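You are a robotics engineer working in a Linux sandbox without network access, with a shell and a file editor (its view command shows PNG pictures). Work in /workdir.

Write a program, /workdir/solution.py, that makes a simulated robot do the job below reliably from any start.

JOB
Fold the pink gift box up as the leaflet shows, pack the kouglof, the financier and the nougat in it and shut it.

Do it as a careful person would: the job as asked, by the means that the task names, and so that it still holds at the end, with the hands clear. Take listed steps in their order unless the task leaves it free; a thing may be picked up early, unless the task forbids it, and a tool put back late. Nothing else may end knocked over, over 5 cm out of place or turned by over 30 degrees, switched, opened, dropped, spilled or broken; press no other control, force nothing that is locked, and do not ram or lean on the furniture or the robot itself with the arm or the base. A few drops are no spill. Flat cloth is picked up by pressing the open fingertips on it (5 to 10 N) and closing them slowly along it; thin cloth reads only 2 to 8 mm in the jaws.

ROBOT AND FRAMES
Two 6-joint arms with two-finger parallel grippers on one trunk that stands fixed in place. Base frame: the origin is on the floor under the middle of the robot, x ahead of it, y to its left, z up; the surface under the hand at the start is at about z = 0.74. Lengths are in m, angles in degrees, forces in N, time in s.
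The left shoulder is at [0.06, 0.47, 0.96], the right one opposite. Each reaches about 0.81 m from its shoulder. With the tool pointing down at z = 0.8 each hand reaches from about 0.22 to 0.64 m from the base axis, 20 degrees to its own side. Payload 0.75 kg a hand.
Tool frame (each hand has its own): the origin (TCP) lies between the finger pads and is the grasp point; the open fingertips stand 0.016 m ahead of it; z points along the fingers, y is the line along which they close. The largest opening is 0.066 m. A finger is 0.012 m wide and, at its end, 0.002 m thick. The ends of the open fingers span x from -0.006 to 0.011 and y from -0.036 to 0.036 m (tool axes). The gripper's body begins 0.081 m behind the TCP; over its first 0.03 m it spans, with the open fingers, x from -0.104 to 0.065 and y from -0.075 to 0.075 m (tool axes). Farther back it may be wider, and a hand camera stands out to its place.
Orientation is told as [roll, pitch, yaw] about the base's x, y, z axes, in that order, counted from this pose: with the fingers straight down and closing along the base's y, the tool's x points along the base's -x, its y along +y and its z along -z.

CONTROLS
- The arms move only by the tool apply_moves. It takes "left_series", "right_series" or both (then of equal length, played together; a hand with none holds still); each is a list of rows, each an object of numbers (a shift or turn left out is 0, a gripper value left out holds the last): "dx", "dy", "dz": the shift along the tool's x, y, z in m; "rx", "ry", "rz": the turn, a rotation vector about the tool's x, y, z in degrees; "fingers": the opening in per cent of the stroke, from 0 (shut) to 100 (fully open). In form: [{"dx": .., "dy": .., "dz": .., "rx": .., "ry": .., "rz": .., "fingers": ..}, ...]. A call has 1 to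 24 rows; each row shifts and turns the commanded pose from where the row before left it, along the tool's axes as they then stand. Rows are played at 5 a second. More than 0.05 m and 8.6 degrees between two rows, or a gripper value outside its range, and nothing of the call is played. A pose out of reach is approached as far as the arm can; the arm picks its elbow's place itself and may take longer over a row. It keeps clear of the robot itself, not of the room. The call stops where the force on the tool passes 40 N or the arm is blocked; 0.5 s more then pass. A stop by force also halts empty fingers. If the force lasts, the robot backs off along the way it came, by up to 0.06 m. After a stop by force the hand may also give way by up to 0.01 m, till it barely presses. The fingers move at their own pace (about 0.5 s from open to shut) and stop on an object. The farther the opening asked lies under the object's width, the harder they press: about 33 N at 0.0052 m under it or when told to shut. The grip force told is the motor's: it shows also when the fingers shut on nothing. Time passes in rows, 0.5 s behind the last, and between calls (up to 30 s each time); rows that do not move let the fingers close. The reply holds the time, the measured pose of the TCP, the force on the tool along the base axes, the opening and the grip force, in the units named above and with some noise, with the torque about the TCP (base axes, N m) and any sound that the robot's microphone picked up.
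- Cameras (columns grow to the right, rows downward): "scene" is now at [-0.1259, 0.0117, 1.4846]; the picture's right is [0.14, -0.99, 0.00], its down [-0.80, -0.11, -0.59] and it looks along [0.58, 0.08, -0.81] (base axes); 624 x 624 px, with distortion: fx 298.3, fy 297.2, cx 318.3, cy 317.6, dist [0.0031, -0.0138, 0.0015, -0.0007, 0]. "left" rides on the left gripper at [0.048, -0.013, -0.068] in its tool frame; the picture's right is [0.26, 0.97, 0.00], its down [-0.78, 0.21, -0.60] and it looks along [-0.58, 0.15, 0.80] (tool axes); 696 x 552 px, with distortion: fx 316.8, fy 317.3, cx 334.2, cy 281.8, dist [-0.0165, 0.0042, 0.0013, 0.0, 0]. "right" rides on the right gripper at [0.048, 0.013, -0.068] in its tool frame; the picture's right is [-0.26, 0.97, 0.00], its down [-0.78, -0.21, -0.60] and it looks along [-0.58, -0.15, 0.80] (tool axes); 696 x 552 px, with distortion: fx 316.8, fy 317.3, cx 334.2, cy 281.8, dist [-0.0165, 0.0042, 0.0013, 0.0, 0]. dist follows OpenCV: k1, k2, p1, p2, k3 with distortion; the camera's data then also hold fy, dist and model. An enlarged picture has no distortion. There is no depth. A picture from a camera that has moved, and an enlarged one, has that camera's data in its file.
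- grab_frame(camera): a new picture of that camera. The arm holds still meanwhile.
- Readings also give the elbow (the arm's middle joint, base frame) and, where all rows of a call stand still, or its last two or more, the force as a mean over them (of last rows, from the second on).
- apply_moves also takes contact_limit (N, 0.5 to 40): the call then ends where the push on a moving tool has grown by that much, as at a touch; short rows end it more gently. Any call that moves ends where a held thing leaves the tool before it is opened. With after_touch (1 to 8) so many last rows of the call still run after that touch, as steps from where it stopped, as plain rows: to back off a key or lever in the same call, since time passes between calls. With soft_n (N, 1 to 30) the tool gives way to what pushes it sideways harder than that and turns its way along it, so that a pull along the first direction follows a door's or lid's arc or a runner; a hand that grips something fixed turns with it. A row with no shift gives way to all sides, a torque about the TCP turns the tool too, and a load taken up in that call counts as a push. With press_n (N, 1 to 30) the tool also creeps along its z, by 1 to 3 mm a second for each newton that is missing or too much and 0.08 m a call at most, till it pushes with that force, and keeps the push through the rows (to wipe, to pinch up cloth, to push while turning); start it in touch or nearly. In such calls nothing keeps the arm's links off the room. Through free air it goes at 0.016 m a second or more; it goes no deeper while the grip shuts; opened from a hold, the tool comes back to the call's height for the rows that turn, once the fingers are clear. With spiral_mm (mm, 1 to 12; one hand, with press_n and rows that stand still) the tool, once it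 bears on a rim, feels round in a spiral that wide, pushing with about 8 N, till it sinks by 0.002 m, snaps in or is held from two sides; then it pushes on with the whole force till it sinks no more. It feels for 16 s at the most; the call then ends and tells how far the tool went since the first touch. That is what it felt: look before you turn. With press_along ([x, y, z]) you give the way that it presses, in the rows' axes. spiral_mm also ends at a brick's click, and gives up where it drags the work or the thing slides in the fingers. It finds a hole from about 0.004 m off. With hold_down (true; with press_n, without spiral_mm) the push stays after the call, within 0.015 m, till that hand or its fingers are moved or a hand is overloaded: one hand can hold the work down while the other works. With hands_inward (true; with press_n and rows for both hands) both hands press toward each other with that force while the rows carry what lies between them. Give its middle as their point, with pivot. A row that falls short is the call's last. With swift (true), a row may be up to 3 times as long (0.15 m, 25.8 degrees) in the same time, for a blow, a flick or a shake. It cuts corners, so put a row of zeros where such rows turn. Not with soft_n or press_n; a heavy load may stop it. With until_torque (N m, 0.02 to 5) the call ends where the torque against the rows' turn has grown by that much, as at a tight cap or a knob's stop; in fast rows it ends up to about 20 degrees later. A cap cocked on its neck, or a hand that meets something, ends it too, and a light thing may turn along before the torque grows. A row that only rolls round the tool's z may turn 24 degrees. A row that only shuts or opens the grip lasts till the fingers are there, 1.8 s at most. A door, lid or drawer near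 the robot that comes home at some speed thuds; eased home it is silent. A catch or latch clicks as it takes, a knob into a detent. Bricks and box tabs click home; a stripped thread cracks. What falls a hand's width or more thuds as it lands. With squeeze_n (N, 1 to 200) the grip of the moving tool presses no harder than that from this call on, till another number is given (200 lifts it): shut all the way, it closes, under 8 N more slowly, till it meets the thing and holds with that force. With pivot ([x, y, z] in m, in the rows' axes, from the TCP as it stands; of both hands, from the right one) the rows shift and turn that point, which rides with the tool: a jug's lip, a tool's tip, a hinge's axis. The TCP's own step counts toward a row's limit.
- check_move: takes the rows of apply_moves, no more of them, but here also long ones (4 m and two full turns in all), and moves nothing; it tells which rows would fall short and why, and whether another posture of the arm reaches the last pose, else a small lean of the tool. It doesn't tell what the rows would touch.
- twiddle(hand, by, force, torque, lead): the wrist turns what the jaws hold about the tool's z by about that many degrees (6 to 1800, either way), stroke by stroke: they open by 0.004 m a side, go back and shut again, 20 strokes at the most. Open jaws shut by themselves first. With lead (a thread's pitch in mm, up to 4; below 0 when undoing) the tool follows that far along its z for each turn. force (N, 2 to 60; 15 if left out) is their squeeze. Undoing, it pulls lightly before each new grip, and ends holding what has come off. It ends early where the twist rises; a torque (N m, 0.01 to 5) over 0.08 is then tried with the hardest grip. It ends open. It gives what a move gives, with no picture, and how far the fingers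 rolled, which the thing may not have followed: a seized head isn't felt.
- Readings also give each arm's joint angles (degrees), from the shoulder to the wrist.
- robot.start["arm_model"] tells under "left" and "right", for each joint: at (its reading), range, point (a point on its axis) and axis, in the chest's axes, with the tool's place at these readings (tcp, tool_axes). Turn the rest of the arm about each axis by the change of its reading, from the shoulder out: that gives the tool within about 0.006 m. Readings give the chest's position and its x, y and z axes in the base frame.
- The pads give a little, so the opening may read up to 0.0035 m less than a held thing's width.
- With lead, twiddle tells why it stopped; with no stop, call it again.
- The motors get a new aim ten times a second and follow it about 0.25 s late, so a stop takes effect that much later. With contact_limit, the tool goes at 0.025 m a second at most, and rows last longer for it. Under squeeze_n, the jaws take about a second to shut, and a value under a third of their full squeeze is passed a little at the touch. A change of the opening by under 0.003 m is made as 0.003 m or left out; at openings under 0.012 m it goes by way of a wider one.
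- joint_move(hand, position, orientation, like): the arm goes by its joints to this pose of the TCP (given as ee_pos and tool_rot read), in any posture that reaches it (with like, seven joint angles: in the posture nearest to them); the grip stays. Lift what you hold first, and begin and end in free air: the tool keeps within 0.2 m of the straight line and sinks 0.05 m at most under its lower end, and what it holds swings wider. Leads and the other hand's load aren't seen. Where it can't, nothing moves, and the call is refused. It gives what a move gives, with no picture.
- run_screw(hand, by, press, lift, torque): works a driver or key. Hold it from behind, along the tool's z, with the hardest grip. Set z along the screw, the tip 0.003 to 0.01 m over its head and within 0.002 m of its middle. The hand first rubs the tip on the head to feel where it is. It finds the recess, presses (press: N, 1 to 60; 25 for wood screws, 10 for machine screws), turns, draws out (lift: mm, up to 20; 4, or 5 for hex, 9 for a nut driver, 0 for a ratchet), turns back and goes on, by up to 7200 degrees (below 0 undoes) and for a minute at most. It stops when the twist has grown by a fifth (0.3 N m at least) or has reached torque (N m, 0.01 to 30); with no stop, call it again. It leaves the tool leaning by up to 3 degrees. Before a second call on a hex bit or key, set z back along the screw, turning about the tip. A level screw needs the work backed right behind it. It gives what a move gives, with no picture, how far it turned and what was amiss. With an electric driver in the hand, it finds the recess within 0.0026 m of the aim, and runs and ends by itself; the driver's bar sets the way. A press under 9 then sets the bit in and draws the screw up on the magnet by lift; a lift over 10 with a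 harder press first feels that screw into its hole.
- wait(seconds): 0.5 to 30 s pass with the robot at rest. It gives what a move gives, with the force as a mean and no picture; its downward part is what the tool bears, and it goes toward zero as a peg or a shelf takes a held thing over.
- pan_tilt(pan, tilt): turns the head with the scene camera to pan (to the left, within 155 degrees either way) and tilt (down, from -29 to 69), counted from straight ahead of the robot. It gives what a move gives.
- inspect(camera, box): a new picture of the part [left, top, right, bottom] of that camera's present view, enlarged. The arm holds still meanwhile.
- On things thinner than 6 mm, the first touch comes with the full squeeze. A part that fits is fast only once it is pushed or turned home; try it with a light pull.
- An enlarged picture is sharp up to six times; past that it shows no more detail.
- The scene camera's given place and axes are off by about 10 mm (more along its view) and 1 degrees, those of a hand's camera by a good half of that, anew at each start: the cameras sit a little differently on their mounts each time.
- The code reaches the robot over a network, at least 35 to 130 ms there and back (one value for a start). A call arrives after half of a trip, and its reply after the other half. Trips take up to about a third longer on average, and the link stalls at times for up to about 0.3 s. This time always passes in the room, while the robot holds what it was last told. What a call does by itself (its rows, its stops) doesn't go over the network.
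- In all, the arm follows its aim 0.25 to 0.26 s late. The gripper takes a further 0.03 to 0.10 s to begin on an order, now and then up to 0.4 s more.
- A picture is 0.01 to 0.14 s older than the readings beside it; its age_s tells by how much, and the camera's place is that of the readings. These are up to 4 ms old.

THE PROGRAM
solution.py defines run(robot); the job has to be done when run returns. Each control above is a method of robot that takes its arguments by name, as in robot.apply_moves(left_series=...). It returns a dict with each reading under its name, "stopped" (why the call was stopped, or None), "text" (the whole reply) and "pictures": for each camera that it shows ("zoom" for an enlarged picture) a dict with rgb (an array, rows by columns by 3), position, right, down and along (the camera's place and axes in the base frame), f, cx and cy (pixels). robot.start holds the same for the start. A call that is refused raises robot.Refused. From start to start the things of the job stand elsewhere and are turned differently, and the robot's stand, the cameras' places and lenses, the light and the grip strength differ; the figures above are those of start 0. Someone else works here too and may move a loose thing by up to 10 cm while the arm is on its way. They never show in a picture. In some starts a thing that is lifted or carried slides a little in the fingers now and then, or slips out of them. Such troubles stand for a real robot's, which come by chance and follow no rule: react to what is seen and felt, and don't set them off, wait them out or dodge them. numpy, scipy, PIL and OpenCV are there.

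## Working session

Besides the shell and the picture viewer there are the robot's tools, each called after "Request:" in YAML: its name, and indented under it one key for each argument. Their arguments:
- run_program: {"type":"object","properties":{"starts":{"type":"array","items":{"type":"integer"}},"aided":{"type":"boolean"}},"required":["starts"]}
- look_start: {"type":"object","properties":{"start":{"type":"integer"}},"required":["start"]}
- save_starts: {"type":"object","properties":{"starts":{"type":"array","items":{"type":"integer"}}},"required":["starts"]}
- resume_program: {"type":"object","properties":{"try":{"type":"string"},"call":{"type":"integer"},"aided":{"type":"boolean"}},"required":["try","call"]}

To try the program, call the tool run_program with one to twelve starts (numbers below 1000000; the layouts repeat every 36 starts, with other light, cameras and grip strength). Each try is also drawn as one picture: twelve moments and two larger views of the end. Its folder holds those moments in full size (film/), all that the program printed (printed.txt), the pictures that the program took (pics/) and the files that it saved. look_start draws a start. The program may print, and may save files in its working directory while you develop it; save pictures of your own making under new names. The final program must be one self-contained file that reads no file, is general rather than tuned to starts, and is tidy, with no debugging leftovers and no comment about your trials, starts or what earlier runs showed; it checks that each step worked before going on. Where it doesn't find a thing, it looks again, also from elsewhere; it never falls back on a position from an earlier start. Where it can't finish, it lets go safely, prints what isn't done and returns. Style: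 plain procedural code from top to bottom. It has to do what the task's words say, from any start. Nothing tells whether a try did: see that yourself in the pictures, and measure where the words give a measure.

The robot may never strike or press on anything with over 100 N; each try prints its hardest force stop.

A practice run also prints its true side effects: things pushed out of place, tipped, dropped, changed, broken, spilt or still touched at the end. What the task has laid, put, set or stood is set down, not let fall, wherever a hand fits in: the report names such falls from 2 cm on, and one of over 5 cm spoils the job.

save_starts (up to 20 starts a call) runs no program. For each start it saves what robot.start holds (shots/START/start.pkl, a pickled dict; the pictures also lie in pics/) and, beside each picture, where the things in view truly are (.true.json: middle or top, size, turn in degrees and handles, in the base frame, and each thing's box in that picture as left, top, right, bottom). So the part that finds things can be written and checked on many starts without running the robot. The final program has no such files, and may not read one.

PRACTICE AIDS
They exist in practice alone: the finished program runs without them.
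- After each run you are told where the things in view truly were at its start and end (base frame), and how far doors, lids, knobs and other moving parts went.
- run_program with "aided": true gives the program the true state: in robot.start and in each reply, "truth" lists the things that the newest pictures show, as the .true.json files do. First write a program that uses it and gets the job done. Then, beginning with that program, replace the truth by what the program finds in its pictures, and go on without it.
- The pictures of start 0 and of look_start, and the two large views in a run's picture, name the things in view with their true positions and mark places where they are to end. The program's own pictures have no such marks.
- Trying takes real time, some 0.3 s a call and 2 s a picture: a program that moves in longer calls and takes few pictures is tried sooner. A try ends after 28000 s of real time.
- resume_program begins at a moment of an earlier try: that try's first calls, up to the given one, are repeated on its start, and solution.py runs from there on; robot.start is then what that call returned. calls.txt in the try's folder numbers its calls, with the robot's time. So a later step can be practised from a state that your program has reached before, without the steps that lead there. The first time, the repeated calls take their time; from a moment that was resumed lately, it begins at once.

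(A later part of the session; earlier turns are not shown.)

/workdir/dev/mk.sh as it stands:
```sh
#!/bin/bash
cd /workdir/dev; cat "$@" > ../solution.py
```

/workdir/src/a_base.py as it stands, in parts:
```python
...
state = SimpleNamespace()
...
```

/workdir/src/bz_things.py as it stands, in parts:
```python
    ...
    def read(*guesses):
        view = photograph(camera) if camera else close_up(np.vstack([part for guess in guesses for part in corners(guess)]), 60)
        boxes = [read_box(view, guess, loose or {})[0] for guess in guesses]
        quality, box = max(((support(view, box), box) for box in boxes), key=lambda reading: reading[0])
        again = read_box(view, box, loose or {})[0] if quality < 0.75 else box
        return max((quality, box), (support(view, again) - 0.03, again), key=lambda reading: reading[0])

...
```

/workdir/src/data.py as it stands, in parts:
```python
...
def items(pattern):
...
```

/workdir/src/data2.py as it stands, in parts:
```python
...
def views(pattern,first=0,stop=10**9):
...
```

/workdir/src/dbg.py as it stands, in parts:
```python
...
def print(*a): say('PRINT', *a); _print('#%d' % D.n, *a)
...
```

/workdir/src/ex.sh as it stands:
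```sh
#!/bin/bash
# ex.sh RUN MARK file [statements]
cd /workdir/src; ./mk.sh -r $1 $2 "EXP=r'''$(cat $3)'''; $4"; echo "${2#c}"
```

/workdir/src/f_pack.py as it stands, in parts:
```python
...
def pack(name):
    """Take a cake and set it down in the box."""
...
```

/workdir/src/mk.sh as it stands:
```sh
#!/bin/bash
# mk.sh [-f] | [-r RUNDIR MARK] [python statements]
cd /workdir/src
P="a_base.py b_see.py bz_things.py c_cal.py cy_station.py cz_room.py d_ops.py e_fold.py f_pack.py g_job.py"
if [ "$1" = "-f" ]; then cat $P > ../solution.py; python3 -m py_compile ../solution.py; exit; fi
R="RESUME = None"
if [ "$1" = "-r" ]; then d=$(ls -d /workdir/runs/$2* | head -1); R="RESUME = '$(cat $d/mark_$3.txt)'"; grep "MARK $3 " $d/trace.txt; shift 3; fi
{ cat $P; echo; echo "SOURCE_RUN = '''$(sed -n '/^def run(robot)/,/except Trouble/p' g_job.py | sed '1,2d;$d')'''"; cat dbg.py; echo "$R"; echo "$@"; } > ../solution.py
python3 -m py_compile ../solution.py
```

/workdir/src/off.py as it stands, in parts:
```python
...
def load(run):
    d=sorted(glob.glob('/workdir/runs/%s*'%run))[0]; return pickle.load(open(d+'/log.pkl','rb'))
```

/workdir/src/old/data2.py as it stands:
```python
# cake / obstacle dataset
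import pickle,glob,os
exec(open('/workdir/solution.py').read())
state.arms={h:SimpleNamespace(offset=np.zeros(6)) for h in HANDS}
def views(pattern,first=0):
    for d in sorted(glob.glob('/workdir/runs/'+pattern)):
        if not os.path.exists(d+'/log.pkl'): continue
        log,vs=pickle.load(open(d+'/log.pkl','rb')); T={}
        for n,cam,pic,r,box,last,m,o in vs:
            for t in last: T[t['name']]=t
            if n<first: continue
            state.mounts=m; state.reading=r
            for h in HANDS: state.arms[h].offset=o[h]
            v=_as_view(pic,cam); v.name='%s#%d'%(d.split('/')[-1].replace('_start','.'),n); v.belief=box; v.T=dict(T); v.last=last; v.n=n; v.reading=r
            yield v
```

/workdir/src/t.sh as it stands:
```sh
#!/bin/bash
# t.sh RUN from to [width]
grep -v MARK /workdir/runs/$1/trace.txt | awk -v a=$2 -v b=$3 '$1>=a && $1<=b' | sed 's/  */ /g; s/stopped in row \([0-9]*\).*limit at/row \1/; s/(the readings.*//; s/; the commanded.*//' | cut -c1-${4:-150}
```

```bash
cd /workdir/src; ./t.sh 084_start3 200 360 200; echo; ./t.sh 084_start5 300 500 200
```

```text
 213 peak (388 197 -108) back 79 rbe -19 ri 43 l[192 -30 24 e 3 -3 7 F -2 -3 31 g53]
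 214 STOP stopped in row 3 (left hand): the held thing left the tool
 217 look (391 202 -108) ri 20 | q 0.80 
 217 tip_up left left inner
 241 peak (393 199 -107) li 42 l[-192 -32 24 e -3 -4 -1 F -3 -6 28 g52]
 244 look (392 192 -107) li 20 | q 0.82 
 244 tip_up left front
 266 peak (392 192 -107) front 38 l[-96 -72 23 e -1 -2 -1 F 1 -9 25 g54]
 269 look (398 189 -107) front 17 | q 0.80 
 277 pressed r[139 6 4 e 4 1 0 F -4 0 26 g0]
 278 fold_front
 287 peak (401 188 -108) front 148 lfe -28 rfe -28 l[35 5 36 e -0 3 3 F -1 -7 12 g40] r[140 7 4 e 5 1 0 F -4 0 25 g0]
 290 look (401 188 -108) front 88 lfe -13 rfe -13 | q 0.73 front 64!88 lfe 0!-13 rfe 0!-13
 290 carry [ 380. 200. -112.]
 297 look (400 187 -108) | q 0.72 lfe 0!-13
 300 look (400 187 -108) | q 0.69 lfe 0!-13 rfe 0!-13
 302 grip l[-42 -54 29 e -1 -2 -3 F -2 -1 3 g2]
 307 look (379 202 -112) | q 0.75 lfe 0!-13
 308 look (379 202 -112) | q 0.74 lfe 0!-13
 311 look (379 202 -112) | q 0.72 lfe 0!-13 rfe 0!-13
 314 pressed r[139 5 4 e 4 -0 0 F -3 -1 25 g0]
 315 look (379 202 -112) | q 0.73 lfe 0!-13 rfe 0!-13
 315 fold_front
 325 peak (379 201 -112) front 149 lfe -31 rfe -31 l[44 -2 33 e -1 -4 -2 F -4 -7 11 g40] r[139 5 4 e 4 0 0 F -1 -0 27 g0]
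 328 look (379 201 -112) front 89 lfe -15 rfe -15 | q 0.73 front 68!89 lfe -6!-15 rfe 0!-15
 328 fold_front
 336 peak (380 201 -112) front 148 lfe -28 rfe -28 l[41 0 35 e -4 -0 -2 F -2 -1 10 g40] r[138 7 4 e 4 0 0 F -2 -2 27 g0]
 339 look (380 201 -112) front 89 lfe -15 rfe -15 | q 0.77 front 68!89 lfe -4!-15 rfe 0!-15
 339 PRINT NOT DONE stage 3 folding the front wall did not work
 339 withdraw

 306 grip l[-39 -52 34 e 1 1 2 F -0 0 -0 g2]
 318 pressed l[-32 -40 4 e -2 -4 0 F -4 -2 29 g0]
 319 fold_ear right front
 326 peak (369 143 -92) front 77 rfe 158 l[-32 -37 4 e -2 -4 0 F -3 -3 29 g0] r[75 -39 25 e -6 -10 1 F 3 -1 1 g0]
 329 look (369 143 -92) rfe 94 | q 0.96 rfe 86!94
 329 fold_ear right back
 335 peak (369 143 -92) back 74 rbe 141 l[-32 -37 4 e -2 -3 0 F -2 -2 29 g0] r[82 34 28 e 0 5 3 F 2 -2 2 g0]
 338 look (369 143 -92) rbe 84 | q 0.96 
 338 raise_side right
 347 peak (369 143 -92) ro 72 rt 10 ri 63 l[-32 -37 4 e -2 -3 0 F -1 -1 29 g0] r[86 -2 95 e -3 2 7 F 3 -0 2 g45]
 350 look (369 143 -92) ro 38 rt 1 ri 35 | q 0.96 
 350 == 6 work_at((330, 110, -81))
 350 == 7 lock_side("right")
 350 carry [330. 110. -81.]
 358 look (369 143 -92) | q 0.97 
 365 grip l[-41 -59 32 e -1 0 -0 F 1 0 0 g2]
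 370 look (330 111 -80) front 87 | q 0.80 front 77!87
 371 look (330 111 -80) | q 0.81 front 77!87
 374 look (330 111 -80) | q 0.77 front 77!87
 381 pressed l[-71 -11 4 e -6 -1 -1 F 1 -2 23 g0]
 382 look (330 111 -80) | q 0.80 front 77!87
 382 square_back right
 382 plan r (20,-1) | box 3
 391 grip l[-71 -11 4 e -6 -1 -1 F -1 -1 25 g0] r[109 33 36 e -1 1 2 F 1 -1 2 g2]
 394 peak (329 110 -81) rbe 81 ro -0 l[-71 -12 4 e -6 -2 -1 F -1 -2 26 g0] r[110 19 28 e -0 -2 2 F -3 10 8 g2]
 398 look (328 110 -82) back 85 ro 10 | q 0.70 front 77!87 ro 37!10
 398 crease_top right
 411 peak (332 110 -79) rfe 76 ri 30 l[-70 -10 4 e -5 -1 -1 F -1 -0 25 g0] r[138 19 25 e 34 26 -37 F 3 -2 1 g0]
 413 look (332 110 -79) | q 0.73 front 77!87 rfe 86!76 rt 55!-0
 413 roll_over right
 422 look (332 110 -79) front 83 rfe 70 | q 0.84 rfe 86!70 ro 90!10 rt 80!-0 ri 99!30
 422 click_home right
 429 look (332 110 -79) | q 0.85 rfe 86!70 ro 90!10 rt 86!-0
 429 roll_over right
 437 look (332 110 -79) front 80 rfe 61 | q 0.84 rfe 86!61 ro 92!10 ri 99!30
 437 click_home right
 444 look (332 110 -79) | q 0.86 rfe 86!61 ro 77!10 rt 86!-0 ri 93!30
 444 crease_top right
 457 peak (332 110 -79) l[-71 -12 4 e -5 -1 -1 F -1 -0 25 g0] r[102 -8 20 e -2 -1 -42 F 3 -2 0 g0]
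 459 look (332 110 -79) | q 0.80 rfe 86!61 ro 77!10 rt 80!-0
 459 roll_over right
 468 look (332 110 -79) front 84 | q 0.84 rfe 86!61 ro 92!10 rt 80!-0 ri 99!30
 468 click_home right
 474 look (332 110 -79) | q 0.85 rfe 86!61 ro 81!10 rt 86!-0 ri 93!30
 474 roll_over right
 482 look (332 110 -79) front 81 | q 0.85 rfe 86!59 ro 92!10 ri 99!30
 482 click_home right
 490 look (332 110 -79) | q 0.85 rfe 86!59 ro 91!10 rt 86!-0 ri 93!30
 490 PRINT NOT DONE stage 7 locking the right wall did not work
 490 withdraw
```

```bash
cd /workdir/src; cat data2.py vw.py; ls -la ../runs/084_start3 | head -40; du -sh ../runs; df -h /workdir | tail -1; nproc; free -g
```

```text
# logged pictures with truth
import pickle,glob,os
exec(open('/workdir/solution.py').read()); print=_print
state.arms={h:SimpleNamespace(offset=np.zeros(6)) for h in HANDS}
def views(pattern,first=0,stop=10**9):
    for d in sorted(glob.glob('/workdir/runs/'+pattern)):
        T={}; tb=None
        for f in sorted(glob.glob(d+'/log*.pkl')):
            for n,cam,pic,r,box,last,m,o in pickle.load(open(f,'rb'))[1]:
                for t in last: T[t['name']]=t
                if box: tb=truth_box(last,tb or box); tb.pop('tilt',0)
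                if not first<=n<=stop: continue
                if pic['rgb'].ndim<3: pic={**pic,'rgb':cv2.imdecode(pic['rgb'],1)[...,::-1]}
                state.mounts=m; state.reading=r
                for h in HANDS: state.arms[h].offset=o[h]
                v=_as_view(pic,cam); v.name='%s#%d'%(d.split('/')[-1].replace('_start','.'),n); v.belief=box; v.T=dict(T); v.last=last; v.n=n; v.reading=r; v.truth=tb; v.raw=pic['rgb']
                yield v
# vw.py RUN first stop [model]: logged pictures side by side -> /tmp/o.png
import sys
exec(open('/workdir/src/data2.py').read())
out=[]
for v in views(sys.argv[1],int(sys.argv[2]),int(sys.argv[3])):
    im=np.ascontiguousarray(v.raw)
    if len(sys.argv)>4:
        for c in corners(v.belief): cv2.polylines(im,[np.round(project(v,c)).astype(np.int32)],True,(0,0,255),1)
    im=cv2.resize(im,(int(480*im.shape[1]/im.shape[0]),480),interpolation=cv2.INTER_AREA); cv2.putText(im,str(v.n),(5,20),0,0.7,(255,255,0),2); out.append(im)
out=out[:6]
if len(out)>3: out=[cv2.resize(o,(480,480)) for o in out]+[np.zeros((480,480,3),'u1')]*(6-len(out)); im=np.vstack([np.hstack(out[:3]),np.hstack(out[3:])])
else: im=np.hstack(out)
cv2.imwrite('/tmp/o.png',im[...,::-1])
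total 11656
drwxr-xr-x   4 agent agent    4096 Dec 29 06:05 .
drwxr-xr-x 114 agent agent    4096 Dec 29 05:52 ..
-rw-r--r--   1 agent agent    7834 Jan  1  1970 calls.txt
drwxr-xr-x   2 agent agent    4096 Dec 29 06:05 film
-rw-r--r--   1 agent agent 1185560 Jan  1  1970 film.png
-rw-r--r--   1 agent agent    2532 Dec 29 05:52 log00.pkl
-rw-r--r--   1 agent agent 3150823 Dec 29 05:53 log01.pkl
-rw-r--r--   1 agent agent 2019189 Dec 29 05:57 log02.pkl
-rw-r--r--   1 agent agent 4935695 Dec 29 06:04 log03.pkl
-rw-r--r--   1 agent agent   24636 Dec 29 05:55 mark_c102.txt
-rw-r--r--   1 agent agent   24644 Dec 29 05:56 mark_c124.txt
-rw-r--r--   1 agent agent   24688 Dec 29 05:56 mark_c137.txt
-rw-r--r--   1 agent agent   24496 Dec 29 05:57 mark_c155.txt
-rw-r--r--   1 agent agent   24428 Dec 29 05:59 mark_c190.txt
-rw-r--r--   1 agent agent    1120 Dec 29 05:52 mark_c2.txt
-rw-r--r--   1 agent agent   24600 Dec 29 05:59 mark_c217.txt
-rw-r--r--   1 agent agent   24672 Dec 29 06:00 mark_c244.txt
-rw-r--r--   1 agent agent   24332 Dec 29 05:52 mark_c26.txt
-rw-r--r--   1 agent agent   24648 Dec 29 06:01 mark_c278.txt
-rw-r--r--   1 agent agent   24684 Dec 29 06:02 mark_c290.txt
-rw-r--r--   1 agent agent   24716 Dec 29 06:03 mark_c315.txt
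-rw-r--r--   1 agent agent   24824 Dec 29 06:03 mark_c328.txt
-rw-r--r--   1 agent agent   24824 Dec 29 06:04 mark_c339.txt
-rw-r--r--   1 agent agent   24364 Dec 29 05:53 mark_c49.txt
-rw-r--r--   1 agent agent   24600 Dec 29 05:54 mark_c83.txt
-rw-r--r--   1 agent agent   24504 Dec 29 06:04 mark_end.txt
-rw-r--r--   1 agent agent    1120 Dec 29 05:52 mark_s1.txt
-rw-r--r--   1 agent agent   24336 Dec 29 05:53 mark_s2.txt
-rw-r--r--   1 agent agent   24500 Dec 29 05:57 mark_s3.txt
drwxr-xr-x   2 agent agent    4096 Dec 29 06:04 pics
-rw-r--r--   1 agent agent      58 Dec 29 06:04 printed.txt
-rw-r--r--   1 agent agent   99707 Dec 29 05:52 solution.py
-rw-r--r--   1 agent agent    3161 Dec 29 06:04 trace.txt
2.8G	../runs
/dev/vda        252G  4.3G   77G   6% /
2
               total        used        free      shared  buff/cache   available
Mem:               3           0           3           0           0           3
Swap:              0           0           0
```

```bash
cd /workdir/src; cat > /tmp/a.py <<'E'
exec(open('/workdir/src/data2.py').read())
out=[]
for run,n in (('084_start3',290),('084_start5',374)):
    for v in views(run,n,n):
        im=np.ascontiguousarray(v.raw); print(im.shape,v.focal)
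        out.append(im)
        k=np.dstack([v.colours[...,0]*255,v.colours[...,0]*255,v.colours[...,1]*255]).astype('u1')
        out.append(k)
out=[cv2.resize(o,(620,620)) for o in out]
cv2.imwrite('/tmp/o.png',np.vstack([np.hstack(out[:2]),np.hstack(out[2:4])])[...,::-1])
E
python3 /tmp/a.py
```

```text
(624, 624, 3) [1005.3 1005.3]
(624, 624, 3) [1007. 1007.]
```

View /tmp/o.png

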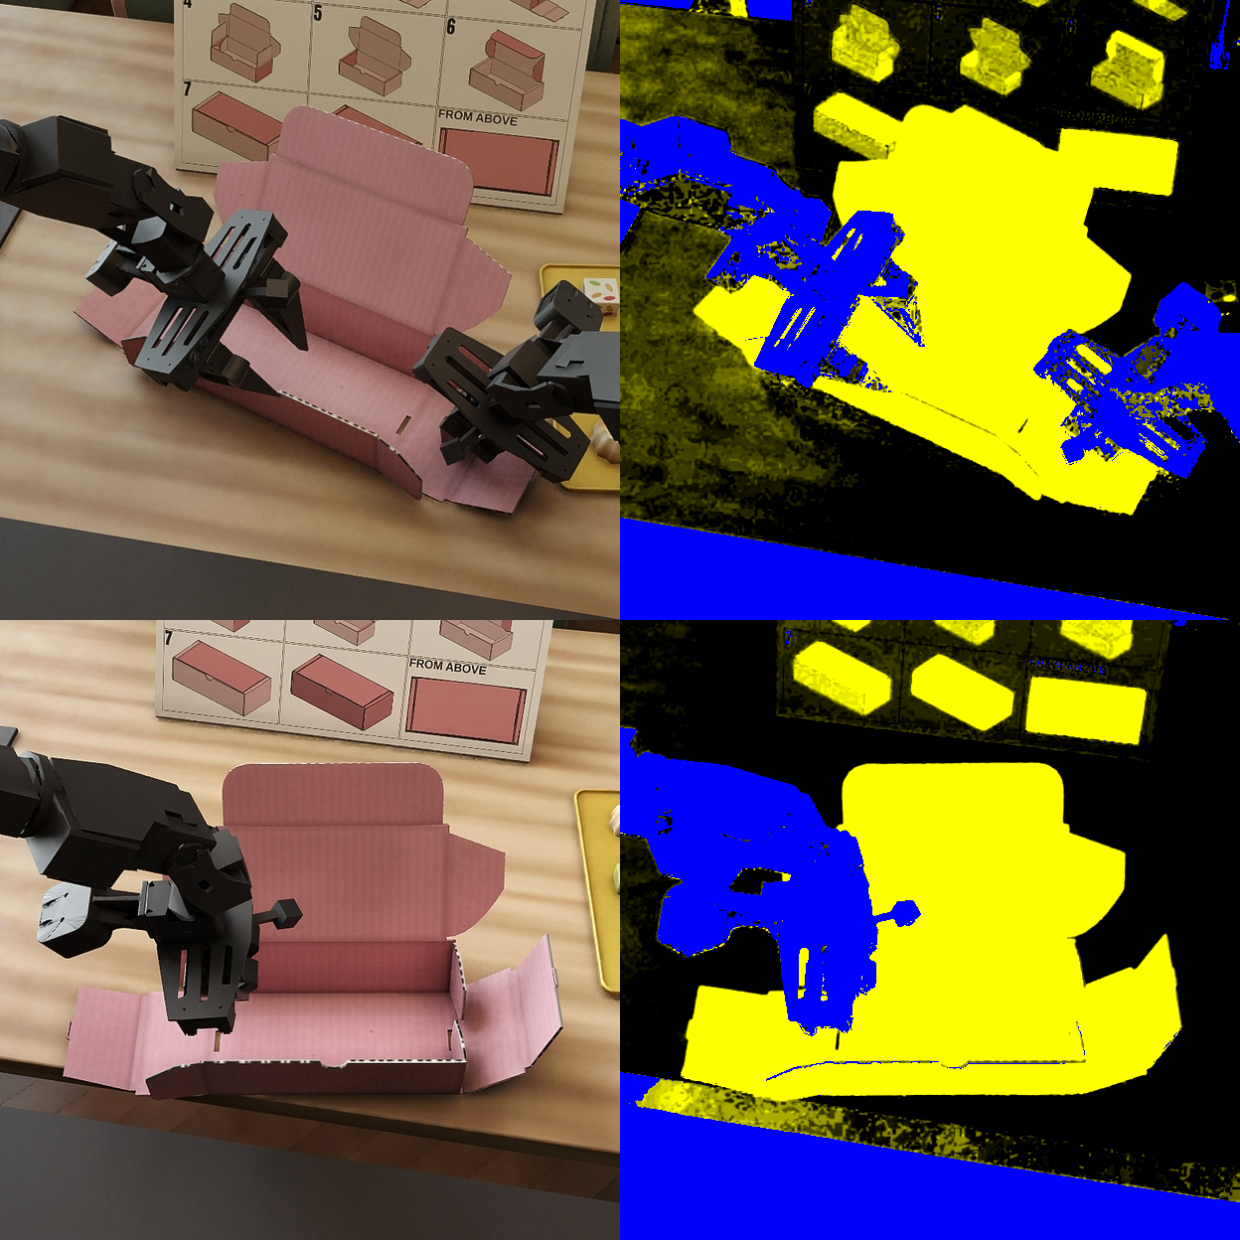

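```bash
cd /workdir/src; ./t.sh 084_start16 150 620 170
```

```text
 150 look (312 223 -67) flap 24 | q 0.92 
 150 lift_lid
 160 peak (305 223 -64) back 99 lid 9 flap 8 l[-1 4 154 e -1 -4 5 F -0 1 8 g4] r[87 -24 3 e 2 -5 -1 F 2 -0 23 g0]
 163 look (307 223 -65) back 48 lid -1 flap 17 | q 0.93 
 163 overfold_back
 171 peak (301 223 -62) back 146 lid -44 lbe -28 rbe -28 rw -7 l[-2 31 17 e -2 -1 1 F -0 9 17 g46] r[87 -24 3 e 1 -6 -1 F 2 -2 23 g0]
 180 look (301 222 -62) back 85 lid -12 flap 20 lbe -12 rw -1 | q 0.93 
 180 == 3 raise_front()
 180 slide [ 380. 240. -107.]
 186 pressed r[152 -2 3 e 2 -3 -1 F 0 4 21 g0]
 186 plan l ((-30,-5),-45,5,-90) | box -14
 196 pressed l[-31 -5 5 e -1 0 1 F 2 2 15 g0] r[152 -2 3 e 2 -2 -1 F 1 0 23 g0]
 199 look (301 222 -62) back 59 lid -9 rbe -10 | q 0.48 back 83!59
 200 STOP row 8 41 N 
 200 PRINT While tipping the right inner wall up: a move was stopped: row 8 41 N 
 200 withdraw
 209 look (311 231 -68) back 65 flap 83 lbe -9 | q 0.73 flap 21!83
 209 slide [ 380. 240. -107.]
 210 look (311 231 -68) | q 0.76 flap 21!83
 216 pressed r[152 -3 3 e 2 -3 -1 F 3 -1 26 g0]
 220 STOP row 4 45 N 
 220 PRINT While tipping the right inner wall up: a move was stopped: row 4 45 N 
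 220 withdraw
 229 look (320 239 -72) lid -12 flap 77 | q 0.78 flap 21!77
 229 slide [ 380. 240. -107.]
 230 look (320 239 -72) | q 0.78 flap 21!77
 236 pressed r[153 -2 3 e 3 -3 -1 F 2 1 23 g0]
 246 pressed l[-90 -5 4 e -5 -5 0 F -1 1 11 g0] r[153 -2 3 e 3 -2 -1 F 2 -2 24 g0]
 247 look (320 239 -72) | q 0.68 
 260 look (412 240 -114) back 69 flap 73 | q 0.79 flap 20!73
 260 slide [ 380. 240. -107.]
 261 look (412 240 -114) | q 0.80 flap 20!73
 264 look (412 240 -114) | q 0.78 flap 20!73
 267 pressed r[154 2 3 e 4 2 -1 F -3 0 21 g0]
 274 pressed l[-84 -3 6 e 1 -3 2 F -2 -2 26 g0] r[154 2 3 e 4 2 -1 F -5 1 19 g0]
 286 look (381 237 -109) | q 0.80 flap 20!73
 286 tip_up left right inner
 289 look (381 237 -109) | q 0.72 flap 20!73
 311 peak (387 237 -111) ri 42 l[192 -30 25 e 3 -2 6 F 2 -1 28 g51]
 314 look (390 240 -111) ri 20 | q 0.71 flap 20!73
 314 tip_up left left inner
 317 look (390 240 -111) | q 0.80 flap 20!73
 338 peak (391 238 -110) li 42 l[-193 -29 25 e -3 -1 1 F -3 -4 25 g50]
 341 look (389 232 -111) li 20 | q 0.79 flap 20!73
 341 tip_up left front
 344 look (389 232 -111) | q 0.80 flap 20!73
 366 peak (389 232 -111) front 38 l[-97 -73 24 e -2 -2 -1 F 1 -9 25 g54]
 369 look (396 229 -112) front 18 | q 0.80 flap 20!73
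 372 look (396 229 -112) | q 0.82 flap 19!73
 375 look (396 229 -112) | q 0.78 flap 19!73
 377 pressed r[139 5 3 e 5 -1 -1 F -4 -0 25 g0]
 378 look (396 229 -112) | q 0.80 flap 19!73
 378 fold_front
 388 peak (400 226 -114) front 151 lfe -40 rfe -40 l[45 5 34 e 0 3 -0 F 1 -8 11 g40] r[140 7 3 e 5 0 -1 F -3 -0 25 g0]
 391 look (400 226 -114) front 90 lfe -19 rfe -19 | q 0.72 flap 19!73
 391 == 4 work_at((365, 140, -93))
 391 == 5 raise_strip("right")
 391 carry [365. 240. -93.]
 398 look (399 226 -114) | q 0.80 flap 19!73
 401 look (399 226 -114) | q 0.79 flap 19!73
 404 grip l[-40 -49 32 e 0 2 0 F -0 -2 0 g2]
 409 look (369 239 -94) | q 0.78 flap 19!73
 410 look (369 239 -94) | q 0.78 flap 19!73
 413 look (369 239 -94) | q 0.77 flap 19!73
 416 pressed l[-31 -39 5 e -1 -3 2 F -2 -3 31 g0]
 417 fold_ear right front
 425 peak (366 240 -93) front 80 rfe 159 l[-32 -35 5 e -1 -3 2 F -3 -2 33 g0] r[76 -37 25 e -5 -10 1 F 2 -2 1 g0]
 428 look (366 240 -93) rfe 94 | q 0.74 
 428 fold_ear right back
 435 peak (366 239 -93) back 73 rbe 145 l[-31 -35 5 e -1 -2 2 F -2 -2 32 g0] r[83 39 29 e 2 6 0 F 4 -3 1 g0]
 438 look (366 239 -93) rbe 86 | q 0.78 
 438 raise_side right
 446 peak (366 239 -93) rbe 90 ro 90 rt 4 ri 26 l[-32 -35 5 e -1 -2 2 F -2 -2 32 g0] r[86 -5 91 e -4 -4 3 F 6 -2 1 g44]
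 449 look (366 239 -93) rbe 86 ro 50 rt 1 ri 22 | q 0.77 
 449 == 6 work_at((330, 110, -81))
 449 == 7 lock_side("right")
 449 carry [344. 150. -81.]
 456 look (366 240 -93) | q 0.83 flap 19!73
 459 look (366 240 -93) | q 0.85 flap 19!73
 462 grip l[-38 -56 32 e 2 0 0 F -1 -1 0 g2]
 467 look (341 154 -81) front 89 | q 0.69 flap 19!73
 468 look (341 154 -81) | q 0.77 flap 19!73
 471 look (341 154 -81) | q 0.79 flap 19!73
 477 STOP row 1 42 N 
 477 PRINT While locking the right wall: a move was stopped: row 1 42 N 
 477 withdraw
 482 look (341 153 -81) | q 0.81 flap 19!73
 483 look (341 153 -81) | q 0.81 flap 19!73
 486 look (341 153 -81) | q 0.78 flap 19!73
 494 pressed l[-69 -13 6 e -3 -3 2 F -5 -2 30 g0]
 495 square_back right
 495 plan r (20,-1) | q2 1 box -0
 504 grip l[-69 -13 6 e -3 -3 2 F -3 -3 31 g0] r[108 32 35 e 0 1 0 F 2 -1 4 g2]
 507 peak (339 152 -82) ro 35 l[-68 -13 6 e -3 -4 2 F -4 -3 32 g0] r[109 19 27 e 1 -2 1 F -3 9 7 g2]
 509 look (339 152 -83) ro 38 | q 0.68 
 509 crease_top right
 509 plan r (90,8,-90) | things 0
 520 peak (339 152 -83) rbe 89 ro 90 rt 94 ri 20 l[-68 -12 6 e -3 -3 2 F -4 -3 30 g0] r[103 -7 60 e -2 -0 -2 F 3 -2 22 g0]
 522 look (339 152 -83) rbe 86 ro 52 rt 55 | q 0.74 
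 522 roll_over right
 530 heard: click
 532 look (342 153 -81) back 87 rfe 89 ro 90 rt 81 ri 98 | q 0.72 
 532 click_home right
 539 look (342 153 -81) rbe 89 rt 87 ri 92 | q 0.73 
 539 == 8 work_at((330, 110, -97))
 539 == 9 raise_strip("left")
 539 carry [334. 130. -97.]
 548 look (367 186 -88) | q 0.77 flap 19!75
 551 look (367 186 -88) | q 0.82 flap 19!75
 556 grip l[-39 -53 33 e 1 -1 1 F 0 0 3 g2]
 561 look (335 131 -97) | q 0.76 flap 19!75
 562 look (335 131 -97) | q 0.77 flap 19!75
 565 look (335 131 -97) | q 0.78 flap 19!75
 567 pressed r[33 -1 3 e 3 -1 -1 F -4 0 24 g0]
 568 look (336 137 -97) flap 83 | q 0.76 flap 19!83
 568 fold_ear left front
 568 plan l (-5,0,46,135) | box 5
 576 peak (336 137 -97) lfe 152 l[-77 -29 20 e 4 -5 1 F -1 2 -3 g0] r[40 -1 3 e 4 -1 -1 F -3 0 23 g0]
 579 look (336 137 -97) lfe 90 | q 0.76 
 579 fold_ear left back
 586 peak (336 137 -97) lbe 145 l[-79 27 23 e 2 2 2 F -0 -0 -1 g0] r[40 -1 3 e 4 -1 -1 F -2 -1 22 g0]
 589 look (336 137 -97) lbe 86 | q 0.76 
 589 raise_side left
 598 peak (336 136 -97) lt 11 li 80 l[-88 -3 91 e 2 3 3 F -1 -2 3 g44] r[40 -2 3 e 5 -2 -1 F -3 1 23 g0]
 601 look (336 136 -97) lt 1 li 46 | q 0.80 
 601 == 10 lock_side("left")
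 611 PRINT While locking the left wall: the box is not in sight.
 611 withdraw
 614 PRINT NOT DONE stage 10 the box is not in sight
 614 withdraw
```

```bash
cd /workdir/src; ./t.sh 084_start8 560 800 170; grep -n -i "broke\|dent\|crush" ../runs/084_start8/calls.txt ../runs/084_start8/printed.txt | head
```

```text
 565 peak (327 105 -98) lid -28 rw 172 l[-23 -12 4 e -3 -4 0 F -2 -2 18 g0] r[67 78 111 e 1 1 -1 F 6 -4 2 g6]
 567 look (327 105 -98) lid -25 rw 103 | q 0.93 
 567 == 13 work_at((315, 50, -42), (1.5, 1.5, 1.5), 35)
 567 == 14 pack_cakes()
 574 cake financier q 0.91 [ 516. -172.] 108 ([0.51, -0.178, 0.753], 110.0, 0)
 575 cake kouglof q 0.79 [ 591. -144.] 0 ([0.586, -0.151, 0.755], 110.0, 0)
 576 cake nougat q 0.94 [ 443. -201.] 18 ([0.435, -0.205, 0.754], 110.0, 0)
 576 carry [315. 50. -42.]
 577 look (327 105 -98) | q 0.93 
 582 grip l[39 -52 30 e -1 -1 -2 F 1 1 3 g2]
 587 pack financier
 595 grip r[302 -34 7 e 0 -3 -3 F -1 -6 1 g27]
 601 pack kouglof
 613 grip r[340 42 8 e 1 -1 -2 F -0 -2 2 g44]
 620 pack nougat
 631 grip r[262 -101 12 e 0 1 2 F 1 2 0 g31]
 643 cake financier q 0.97 [282. 90.] 57 ([0.276, 0.089, 0.752], -123.0, 0)
 644 cake kouglof q 0.73 [324. 57.] 0 ([0.317, 0.057, 0.754], 157.0, 0)
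 645 cake nougat q 0.96 [366. 28.] 36 ([0.359, 0.026, 0.753], -53.0, 0)
 645 == 15 work_at((335, 110, -85))
 645 == 16 shut_box()
 645 carry [335. 110. -85.]
 646 look (308 47 -42) | q 0.94 
 651 grip l[37 -51 28 e -3 -0 -4 F 1 -0 4 g2]
 663 pressed r[102 -14 65 e 2 1 -1 F -0 1 19 g0]
 664 bend_flap left
 668 STOP stopped in row 6 (left hand): the held thing left the tool
 669 STOP stopped in row 2 (left hand): the held thing left the tool
 671 L16 (339 105 -86) flap 40 rt 95 ri 84 l[14 109 151 e 4 -5 3 F 1 0 2 g4] r[101 -18 64 e 0 -2 -2 F -2 0 13 g0]
 673 L17 (339 105 -86) lid -32 flap 86 l[14 114 146 e 4 4 11 F 2 2 10 g8] r[101 -18 64 e 0 -3 -2 F -2 -0 13 g0]
 675 peak (339 105 -86) l[14 114 145 e 4 4 10 F 2 3 9 g8] r[100 -18 64 e 0 -3 -2 F -1 -1 13 g0]
 677 L19 (339 105 -86) lid -23 flap 47 l[-6 61 211 e -0 0 -2 F 3 3 -1 g30] r[100 -18 64 e 0 -3 -2 F -0 1 12 g0]
 678 look (339 105 -86) | q 0.91 rt 85!95
 688 look (339 105 -86) | q 0.93 rt 85!95
 690 pressed r[102 -16 64 e 2 -1 -1 F 3 1 20 g0]
 691 look (339 105 -86) | q 0.93 rt 85!94
 691 shut_lid
 697 L21 (340 105 -86) lid 62 flap 116 l[38 -6 83 e -2 -2 -0 F 1 -4 3 g61] r[103 -16 64 e 2 -1 -1 F 0 0 21 g0]
 699 L22 (340 105 -86) back 91 lid 64 flap 112 l[38 -12 75 e -2 9 1 F -0 5 5 g63] r[103 -16 64 e 2 -1 -1 F 2 -1 23 g0]
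 701 L23 (338 104 -86) l[38 -15 75 e -2 6 1 F -2 1 7 g62] r[145 -15 123 e -1 -1 -1 F -3 2 -1 g0]
 703 L25 (338 105 -86) lid 79 flap 100 l[38 -19 67 e -2 8 5 F -2 1 14 g64] r[146 -16 123 e -1 -1 -1 F -3 3 -3 g0]
 705 L26 (335 106 -87) l[39 -27 102 e -1 0 -0 F -1 0 -2 g60] r[146 -16 123 e -0 -1 -1 F -4 2 -2 g0]
 712 look (335 106 -87) | q 0.92 flap 93!99 rt 85!94
 718 look (335 106 -87) | q 0.92 rt 85!94
 720 pressed r[105 -15 63 e 4 0 -3 F 2 0 20 g0]
 721 look (335 106 -87) | q 0.92 rt 85!94
 721 shut_lid
 725 STOP row 2 45 N 
 725 PRINT While shutting the lid: a move was stopped: row 2 45 N 
 725 withdraw
 733 look (338 106 -88) lid 92 flap 88 | q 0.94 
 733 press_lid
 736 look (338 106 -88) | q 0.96 rt 85!94
 738 pressed l[-5 -40 58 e -5 -2 -3 F -1 -0 12 g0]
 740 peak (338 106 -88) l[-5 -40 58 e -5 -2 -3 F -1 0 13 g0]
 747 look (338 106 -88) | q 0.90 lid 84!92 flap 82!88 rt 85!94
 747 PRINT END 1331.7 real 1899
```

```bash
cd /workdir/src; cat /tmp/lg.py; cat > /tmp/a.py <<'E'
import pickle,glob,sys,numpy as np
from types import SimpleNamespace
exec(open('/workdir/src/data2.py').read())
for run,a,b in (('084_start8',601,640),):
  for f in sorted(glob.glob('/workdir/runs/%s/log*.pkl'%run)):
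    for n,st,hs,arms,r in pickle.load(open(f,'rb'))[0]:
        if a<=n<=b and 'right' in hs: print(n,np.round(arms['right'][1][0]),'open %.0f'%arms['right'][6],'gap %.1f'%(1000*r['right_finger_gap']),'ff',r['right_finger_force'],r['right_ft_force'])
E
python3 /tmp/a.py; sed -n '601,622p' ../runs/084_start8/calls.txt
```

```text
import sys,os,pickle,glob
os.chdir('/tmp'); exec(open('/workdir/solution.py').read())
run_,a,b,h=sys.argv[1],int(sys.argv[2]),int(sys.argv[3]),sys.argv[4]
box=None
L=[];V=[]
for f in sorted(glob.glob('/workdir/runs/%s/log*.pkl'%run_)):
    l,v=pickle.load(open(f,'rb')); L+=l; V+=[(x[0],x[4]) for x in v]
for n,stack,hands,arms,r in L:
    if a<=n<=b and h in hands:
        state.reading=r; cmd,aim,push,way,sag,off,op=arms[h]; state.arms={h:SimpleNamespace(offset=off)}
        state.box=[x for m,x in V if m>=n][0]; B=turn(Z,state.box['yaw']); p,ax=actual(h); f=lambda v:'%.1f %.1f %.1f'%tuple(B.T@v)
        _print(n,stack[-1:] and stack[-1][:7],'at',f(p-at(0,0,0)),'e',f(p-aim[0]),'rot',f(rotation_vector(ax@aim[1].T)),'F',f(force(h)),'M %.0f %.0f'%tuple(1000*B.T@r[h+'_moment'])[:2],'g %.1f/%.0f'%(gap(h),op),'sag',*["%.1f"%s for s in sag])
601 [285.  94. 826.] open 35 gap 34.7 ff 0.0 [-0.2, 0.4, -1.3]
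603 [ 594. -144.  800.] open 66 gap 65.7 ff 0.1 [1.1, 0.4, 1.2]
604 [ 594. -144.  800.] open 66 gap 65.7 ff 0.1 [0.0, -0.7, 0.3]
605 [ 594. -144.  800.] open 66 gap 65.7 ff 0.1 [4.5, 2.3, -0.9]
606 [ 594. -144.  800.] open 66 gap 65.7 ff 0.1 [4.9, 4.0, -1.2]
609 [ 597. -146.  785.] open 66 gap 65.7 ff 0.1 [-2.8, -2.3, 1.3]
610 [ 597. -146.  785.] open 66 gap 65.7 ff 0.0 [-4.7, -3.2, 1.6]
611 [ 597. -146.  750.] open 66 gap 65.7 ff 0.1 [-1.2, -0.8, 1.4]
612 [ 597. -146.  750.] open 54 gap 53.8 ff 0.0 [-3.9, -2.7, 1.3]
613 [ 597. -146.  750.] open 0 gap 44.2 ff 1.6 [-1.6, -1.5, 2.0]
614 [ 597. -146.  795.] open 0 gap 43.4 ff 3.3 [1.0, 1.6, -1.6]
616 [325.  62. 826.] open 0 gap 43.4 ff 3.6 [-2.1, -3.6, 0.0]
617 [325.  62. 826.] open 0 gap 43.4 ff 2.8 [-1.8, -4.0, 0.5]
618 [325.  62. 758.] open 0 gap 43.4 ff 3.9 [0.9, 0.3, 0.4]
619 [325.  62. 750.] open 0 gap 43.4 ff 3.3 [-1.3, -2.8, 0.7]
620 [325.  62. 826.] open 53 gap 52.9 ff 0.0 [-0.1, -0.5, -1.7]
622 [ 445. -201.  800.] open 66 gap 65.9 ff 0.1 [-2.7, -3.1, -0.3]
623 [ 445. -201.  800.] open 66 gap 65.9 ff 0.0 [-3.9, -2.2, -0.2]
626 [ 442. -202.  785.] open 52 gap 51.9 ff 0.1 [1.3, 0.1, 0.5]
627 [ 442. -202.  750.] open 52 gap 51.9 ff 0.1 [-2.5, -1.1, 1.9]
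628 [ 442. -202.  750.] open 52 gap 51.9 ff 0.1 [-1.5, -0.8, -0.6]
629 [ 442. -202.  750.] open 52 gap 51.9 ff 0.2 [0.2, 0.7, -2.0]
630 [ 442. -202.  750.] open 40 gap 39.9 ff 0.1 [-0.9, -0.6, -1.0]
631 [ 442. -202.  750.] open 0 gap 30.9 ff 3.0 [1.8, 0.9, 0.3]
632 [ 442. -202.  795.] open 0 gap 30.9 ff 3.1 [-0.4, 0.7, -2.3]
634 [366.  28. 826.] open 0 gap 30.9 ff 2.9 [-1.8, -2.4, -0.4]
635 [366.  28. 826.] open 0 gap 30.9 ff 2.9 [-1.9, -3.4, -0.1]
636 [366.  28. 826.] open 0 gap 30.9 ff 2.8 [-1.6, -3.8, -0.4]
637 [366.  28. 758.] open 0 gap 30.9 ff 2.9 [1.7, 0.6, 0.9]
638 [366.  28. 750.] open 0 gap 30.9 ff 2.9 [0.4, 0.3, 0.7]
639 [366.  28. 826.] open 39 gap 38.6 ff 0.1 [-0.7, -0.2, -2.7]
601 1085.7 s apply_moves
602 1087.4 s joint_move
603 1092.0 s apply_moves
604 1093.0 s apply_moves
605 1094.0 s apply_moves
606 1095.0 s apply_moves
607 1095.1 s grab_frame
608 1097.1 s joint_move
609 1098.0 s apply_moves
610 1099.0 s apply_moves
611 1100.2 s apply_moves
612 1101.2 s apply_moves
613 1103.2 s apply_moves
614 1105.2 s apply_moves
615 1106.0 s joint_move
616 1110.4 s apply_moves
617 1111.4 s apply_moves
618 1113.2 s apply_moves
619 1114.2 s apply_moves
620 1117.4 s apply_moves
621 1118.6 s joint_move
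622 1124.3 s apply_moves
```

```bash
cd /workdir/src; cat > /tmp/a.py <<'E'
exec(open('/workdir/src/data2.py').read())
for run in ('084_start8','084_start13'):
  for v in views(run,560,900):
    for t in v.last:
        if t['name']=='kouglof': print(v.name,v.camera,{k:x for k,x in t.items() if k not in('box','name')})
E
python3 /tmp/a.py | cut -c1-250 | awk '!s[substr($0,16)]++'; grep -h -A2 "pack kouglof" ../runs/0[6-8]*/trace.txt | grep grip
```

```text
084.8#565 scene {'centre': [0.586, -0.151, 0.755], 'size': [0.046, 0.046, 0.023], 'yaw': 110.0, 'tilt': 0, 'foot_top_z': [0.744, 0.767]}
084.8#624 right {'centre': [0.317, 0.057, 0.754], 'size': [0.046, 0.046, 0.023], 'yaw': 157.0, 'tilt': 0, 'foot_top_z': [0.743, 0.766]}
084.8#656 scene {'centre': [0.34, 0.107, 0.754], 'size': [0.046, 0.046, 0.023], 'yaw': 115.0, 'tilt': 0, 'foot_top_z': [0.743, 0.766]}
084.8#671 scene {'centre': [0.351, 0.106, 0.754], 'size': [0.046, 0.046, 0.023], 'yaw': 113.0, 'tilt': 0, 'foot_top_z': [0.743, 0.766]}
084.8#685 scene {'centre': [0.351, 0.106, 0.755], 'size': [0.046, 0.046, 0.023], 'yaw': 113.0, 'tilt': 0, 'foot_top_z': [0.743, 0.766]}
084.8#699 scene {'centre': [0.352, 0.106, 0.754], 'size': [0.046, 0.046, 0.023], 'yaw': 113.0, 'tilt': 0, 'foot_top_z': [0.743, 0.766]}
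084.8#701 scene {'centre': [0.35, 0.105, 0.754], 'size': [0.046, 0.046, 0.023], 'yaw': 113.0, 'tilt': 0, 'foot_top_z': [0.743, 0.766]}
084.8#703 scene {'centre': [0.349, 0.106, 0.754], 'size': [0.046, 0.046, 0.023], 'yaw': 113.0, 'tilt': 0, 'foot_top_z': [0.743, 0.766]}
084.8#705 scene {'centre': [0.346, 0.107, 0.754], 'size': [0.046, 0.046, 0.023], 'yaw': 112.0, 'tilt': 0, 'foot_top_z': [0.743, 0.766]}
084.8#712 left {'centre': [0.346, 0.107, 0.754], 'size': [0.046, 0.046, 0.023], 'yaw': 112.0, 'tilt': 0, 'foot_top_z': [0.743, 0.766]}
084.8#733 scene {'centre': [0.349, 0.107, 0.754], 'size': [0.046, 0.046, 0.023], 'yaw': 111.0, 'tilt': 0, 'foot_top_z': [0.743, 0.766]}
084.8#747 left {'centre': [0.349, 0.107, 0.754], 'size': [0.046, 0.046, 0.023], 'yaw': 111.0, 'tilt': 0, 'foot_top_z': [0.743, 0.766]}
084.13#564 scene {'centre': [0.576, -0.155, 0.755], 'size': [0.046, 0.046, 0.023], 'yaw': 83.0, 'tilt': 0, 'foot_top_z': [0.744, 0.767]}
084.13#684 right {'centre': [0.576, -0.155, 0.755], 'size': [0.046, 0.046, 0.023], 'yaw': 83.0, 'tilt': 0, 'foot_top_z': [0.744, 0.767]}
084.13#723 right {'centre': [0.317, 0.097, 0.754], 'size': [0.046, 0.046, 0.023], 'yaw': 131.0, 'tilt': 0, 'foot_top_z': [0.743, 0.766]}
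084.13#738 scene {'centre': [0.319, 0.093, 0.754], 'size': [0.046, 0.046, 0.023], 'yaw': 133.0, 'tilt': 0, 'foot_top_z': [0.743, 0.766]}
084.13#751 scene {'centre': [0.351, 0.127, 0.754], 'size': [0.046, 0.046, 0.023], 'yaw': 91.0, 'tilt': 0, 'foot_top_z': [0.743, 0.766]}
084.13#779 scene {'centre': [0.36, 0.126, 0.754], 'size': [0.046, 0.046, 0.023], 'yaw': 87.0, 'tilt': 0, 'foot_top_z': [0.743, 0.766]}
084.13#783 scene {'centre': [0.358, 0.125, 0.754], 'size': [0.046, 0.046, 0.023], 'yaw': 87.0, 'tilt': 0, 'foot_top_z': [0.743, 0.766]}
084.13#785 scene {'centre': [0.354, 0.124, 0.754], 'size': [0.046, 0.046, 0.023], 'yaw': 87.0, 'tilt': 0, 'foot_top_z': [0.743, 0.766]}
084.13#788 scene {'centre': [0.349, 0.124, 0.754], 'size': [0.046, 0.046, 0.023], 'yaw': 87.0, 'tilt': 0, 'foot_top_z': [0.743, 0.766]}
084.13#795 left {'centre': [0.349, 0.124, 0.754], 'size': [0.046, 0.046, 0.023], 'yaw': 87.0, 'tilt': 0, 'foot_top_z': [0.743, 0.766]}
084.13#804 scene {'centre': [0.349, 0.125, 0.754], 'size': [0.046, 0.046, 0.023], 'yaw': 87.0, 'tilt': 0, 'foot_top_z': [0.743, 0.766]}
084.13#816 scene {'centre': [0.358, 0.117, 0.754], 'size': [0.046, 0.046, 0.023], 'yaw': 86.0, 'tilt': 0, 'foot_top_z': [0.743, 0.766]}
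084.13#832 left {'centre': [0.358, 0.117, 0.754], 'size': [0.046, 0.046, 0.023], 'yaw': 86.0, 'tilt': 0, 'foot_top_z': [0.743, 0.766]}
 668     grip r[355 -135 10 e -1 -2 -1 F -1 -2 3 g45]
 713     grip r[362 7 11 e 1 0 1 F -1 -1 3 g44]
 613     grip r[340 42 8 e 1 -1 -2 F -0 -2 2 g44]
```

```bash
cd /workdir/src; python3 vw.py 084_start8 607 645
```

```text
(no output)
```

View /tmp/o.png

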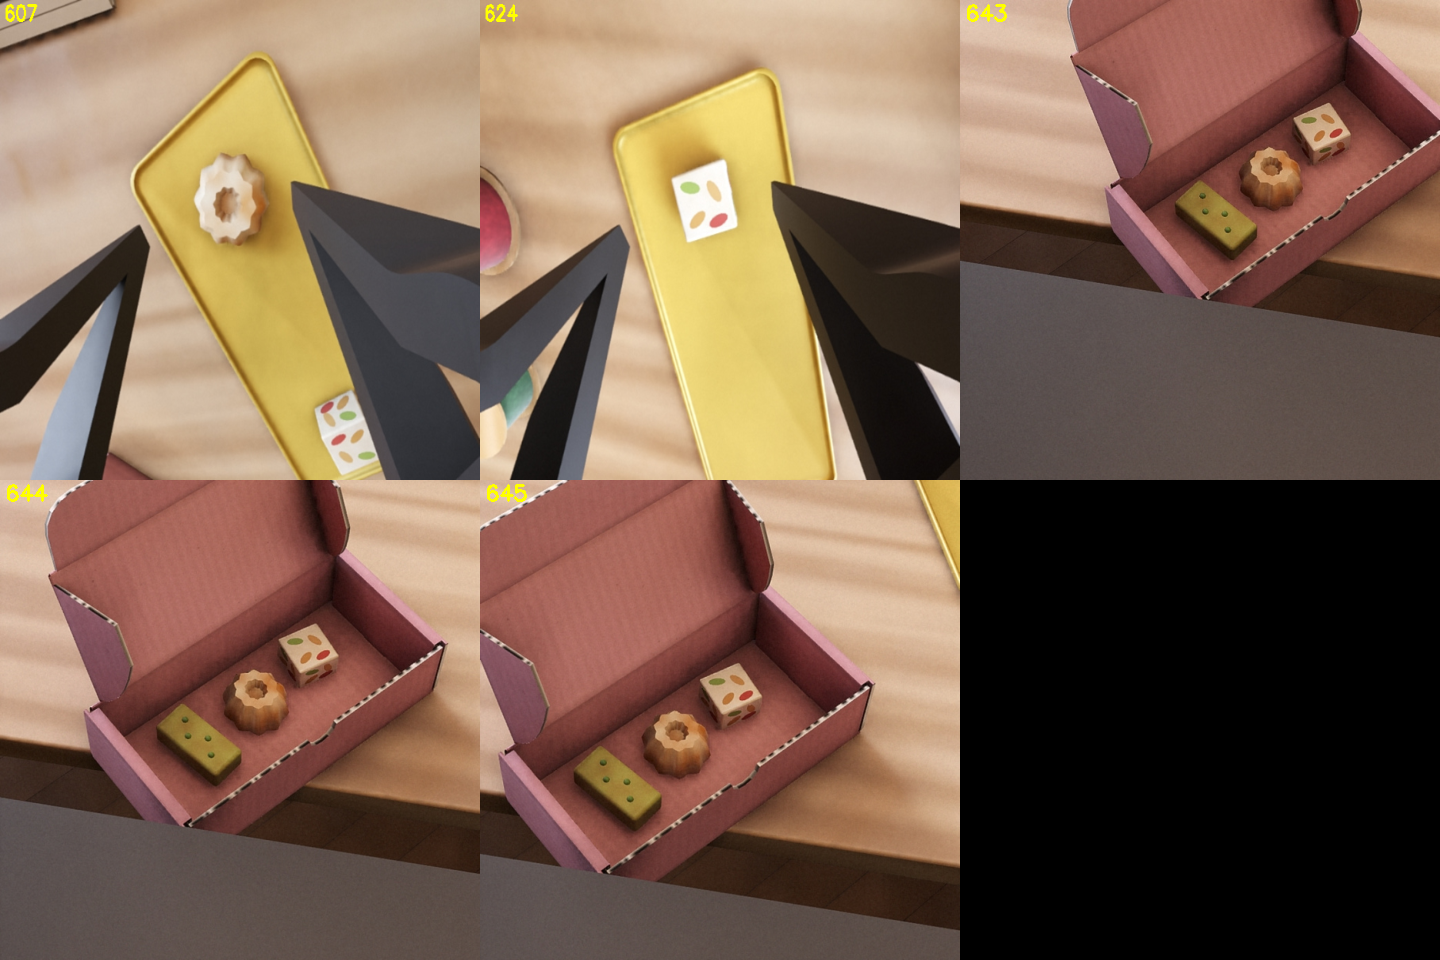

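```bash
cd /workdir/src; cat > /tmp/e1.py <<'E'
state.obstacles=state.fixtures
pack("kouglof")
E
./ex.sh 084_start8 c601 /tmp/e1.py "QUIET=1500"
```

```text
601
```

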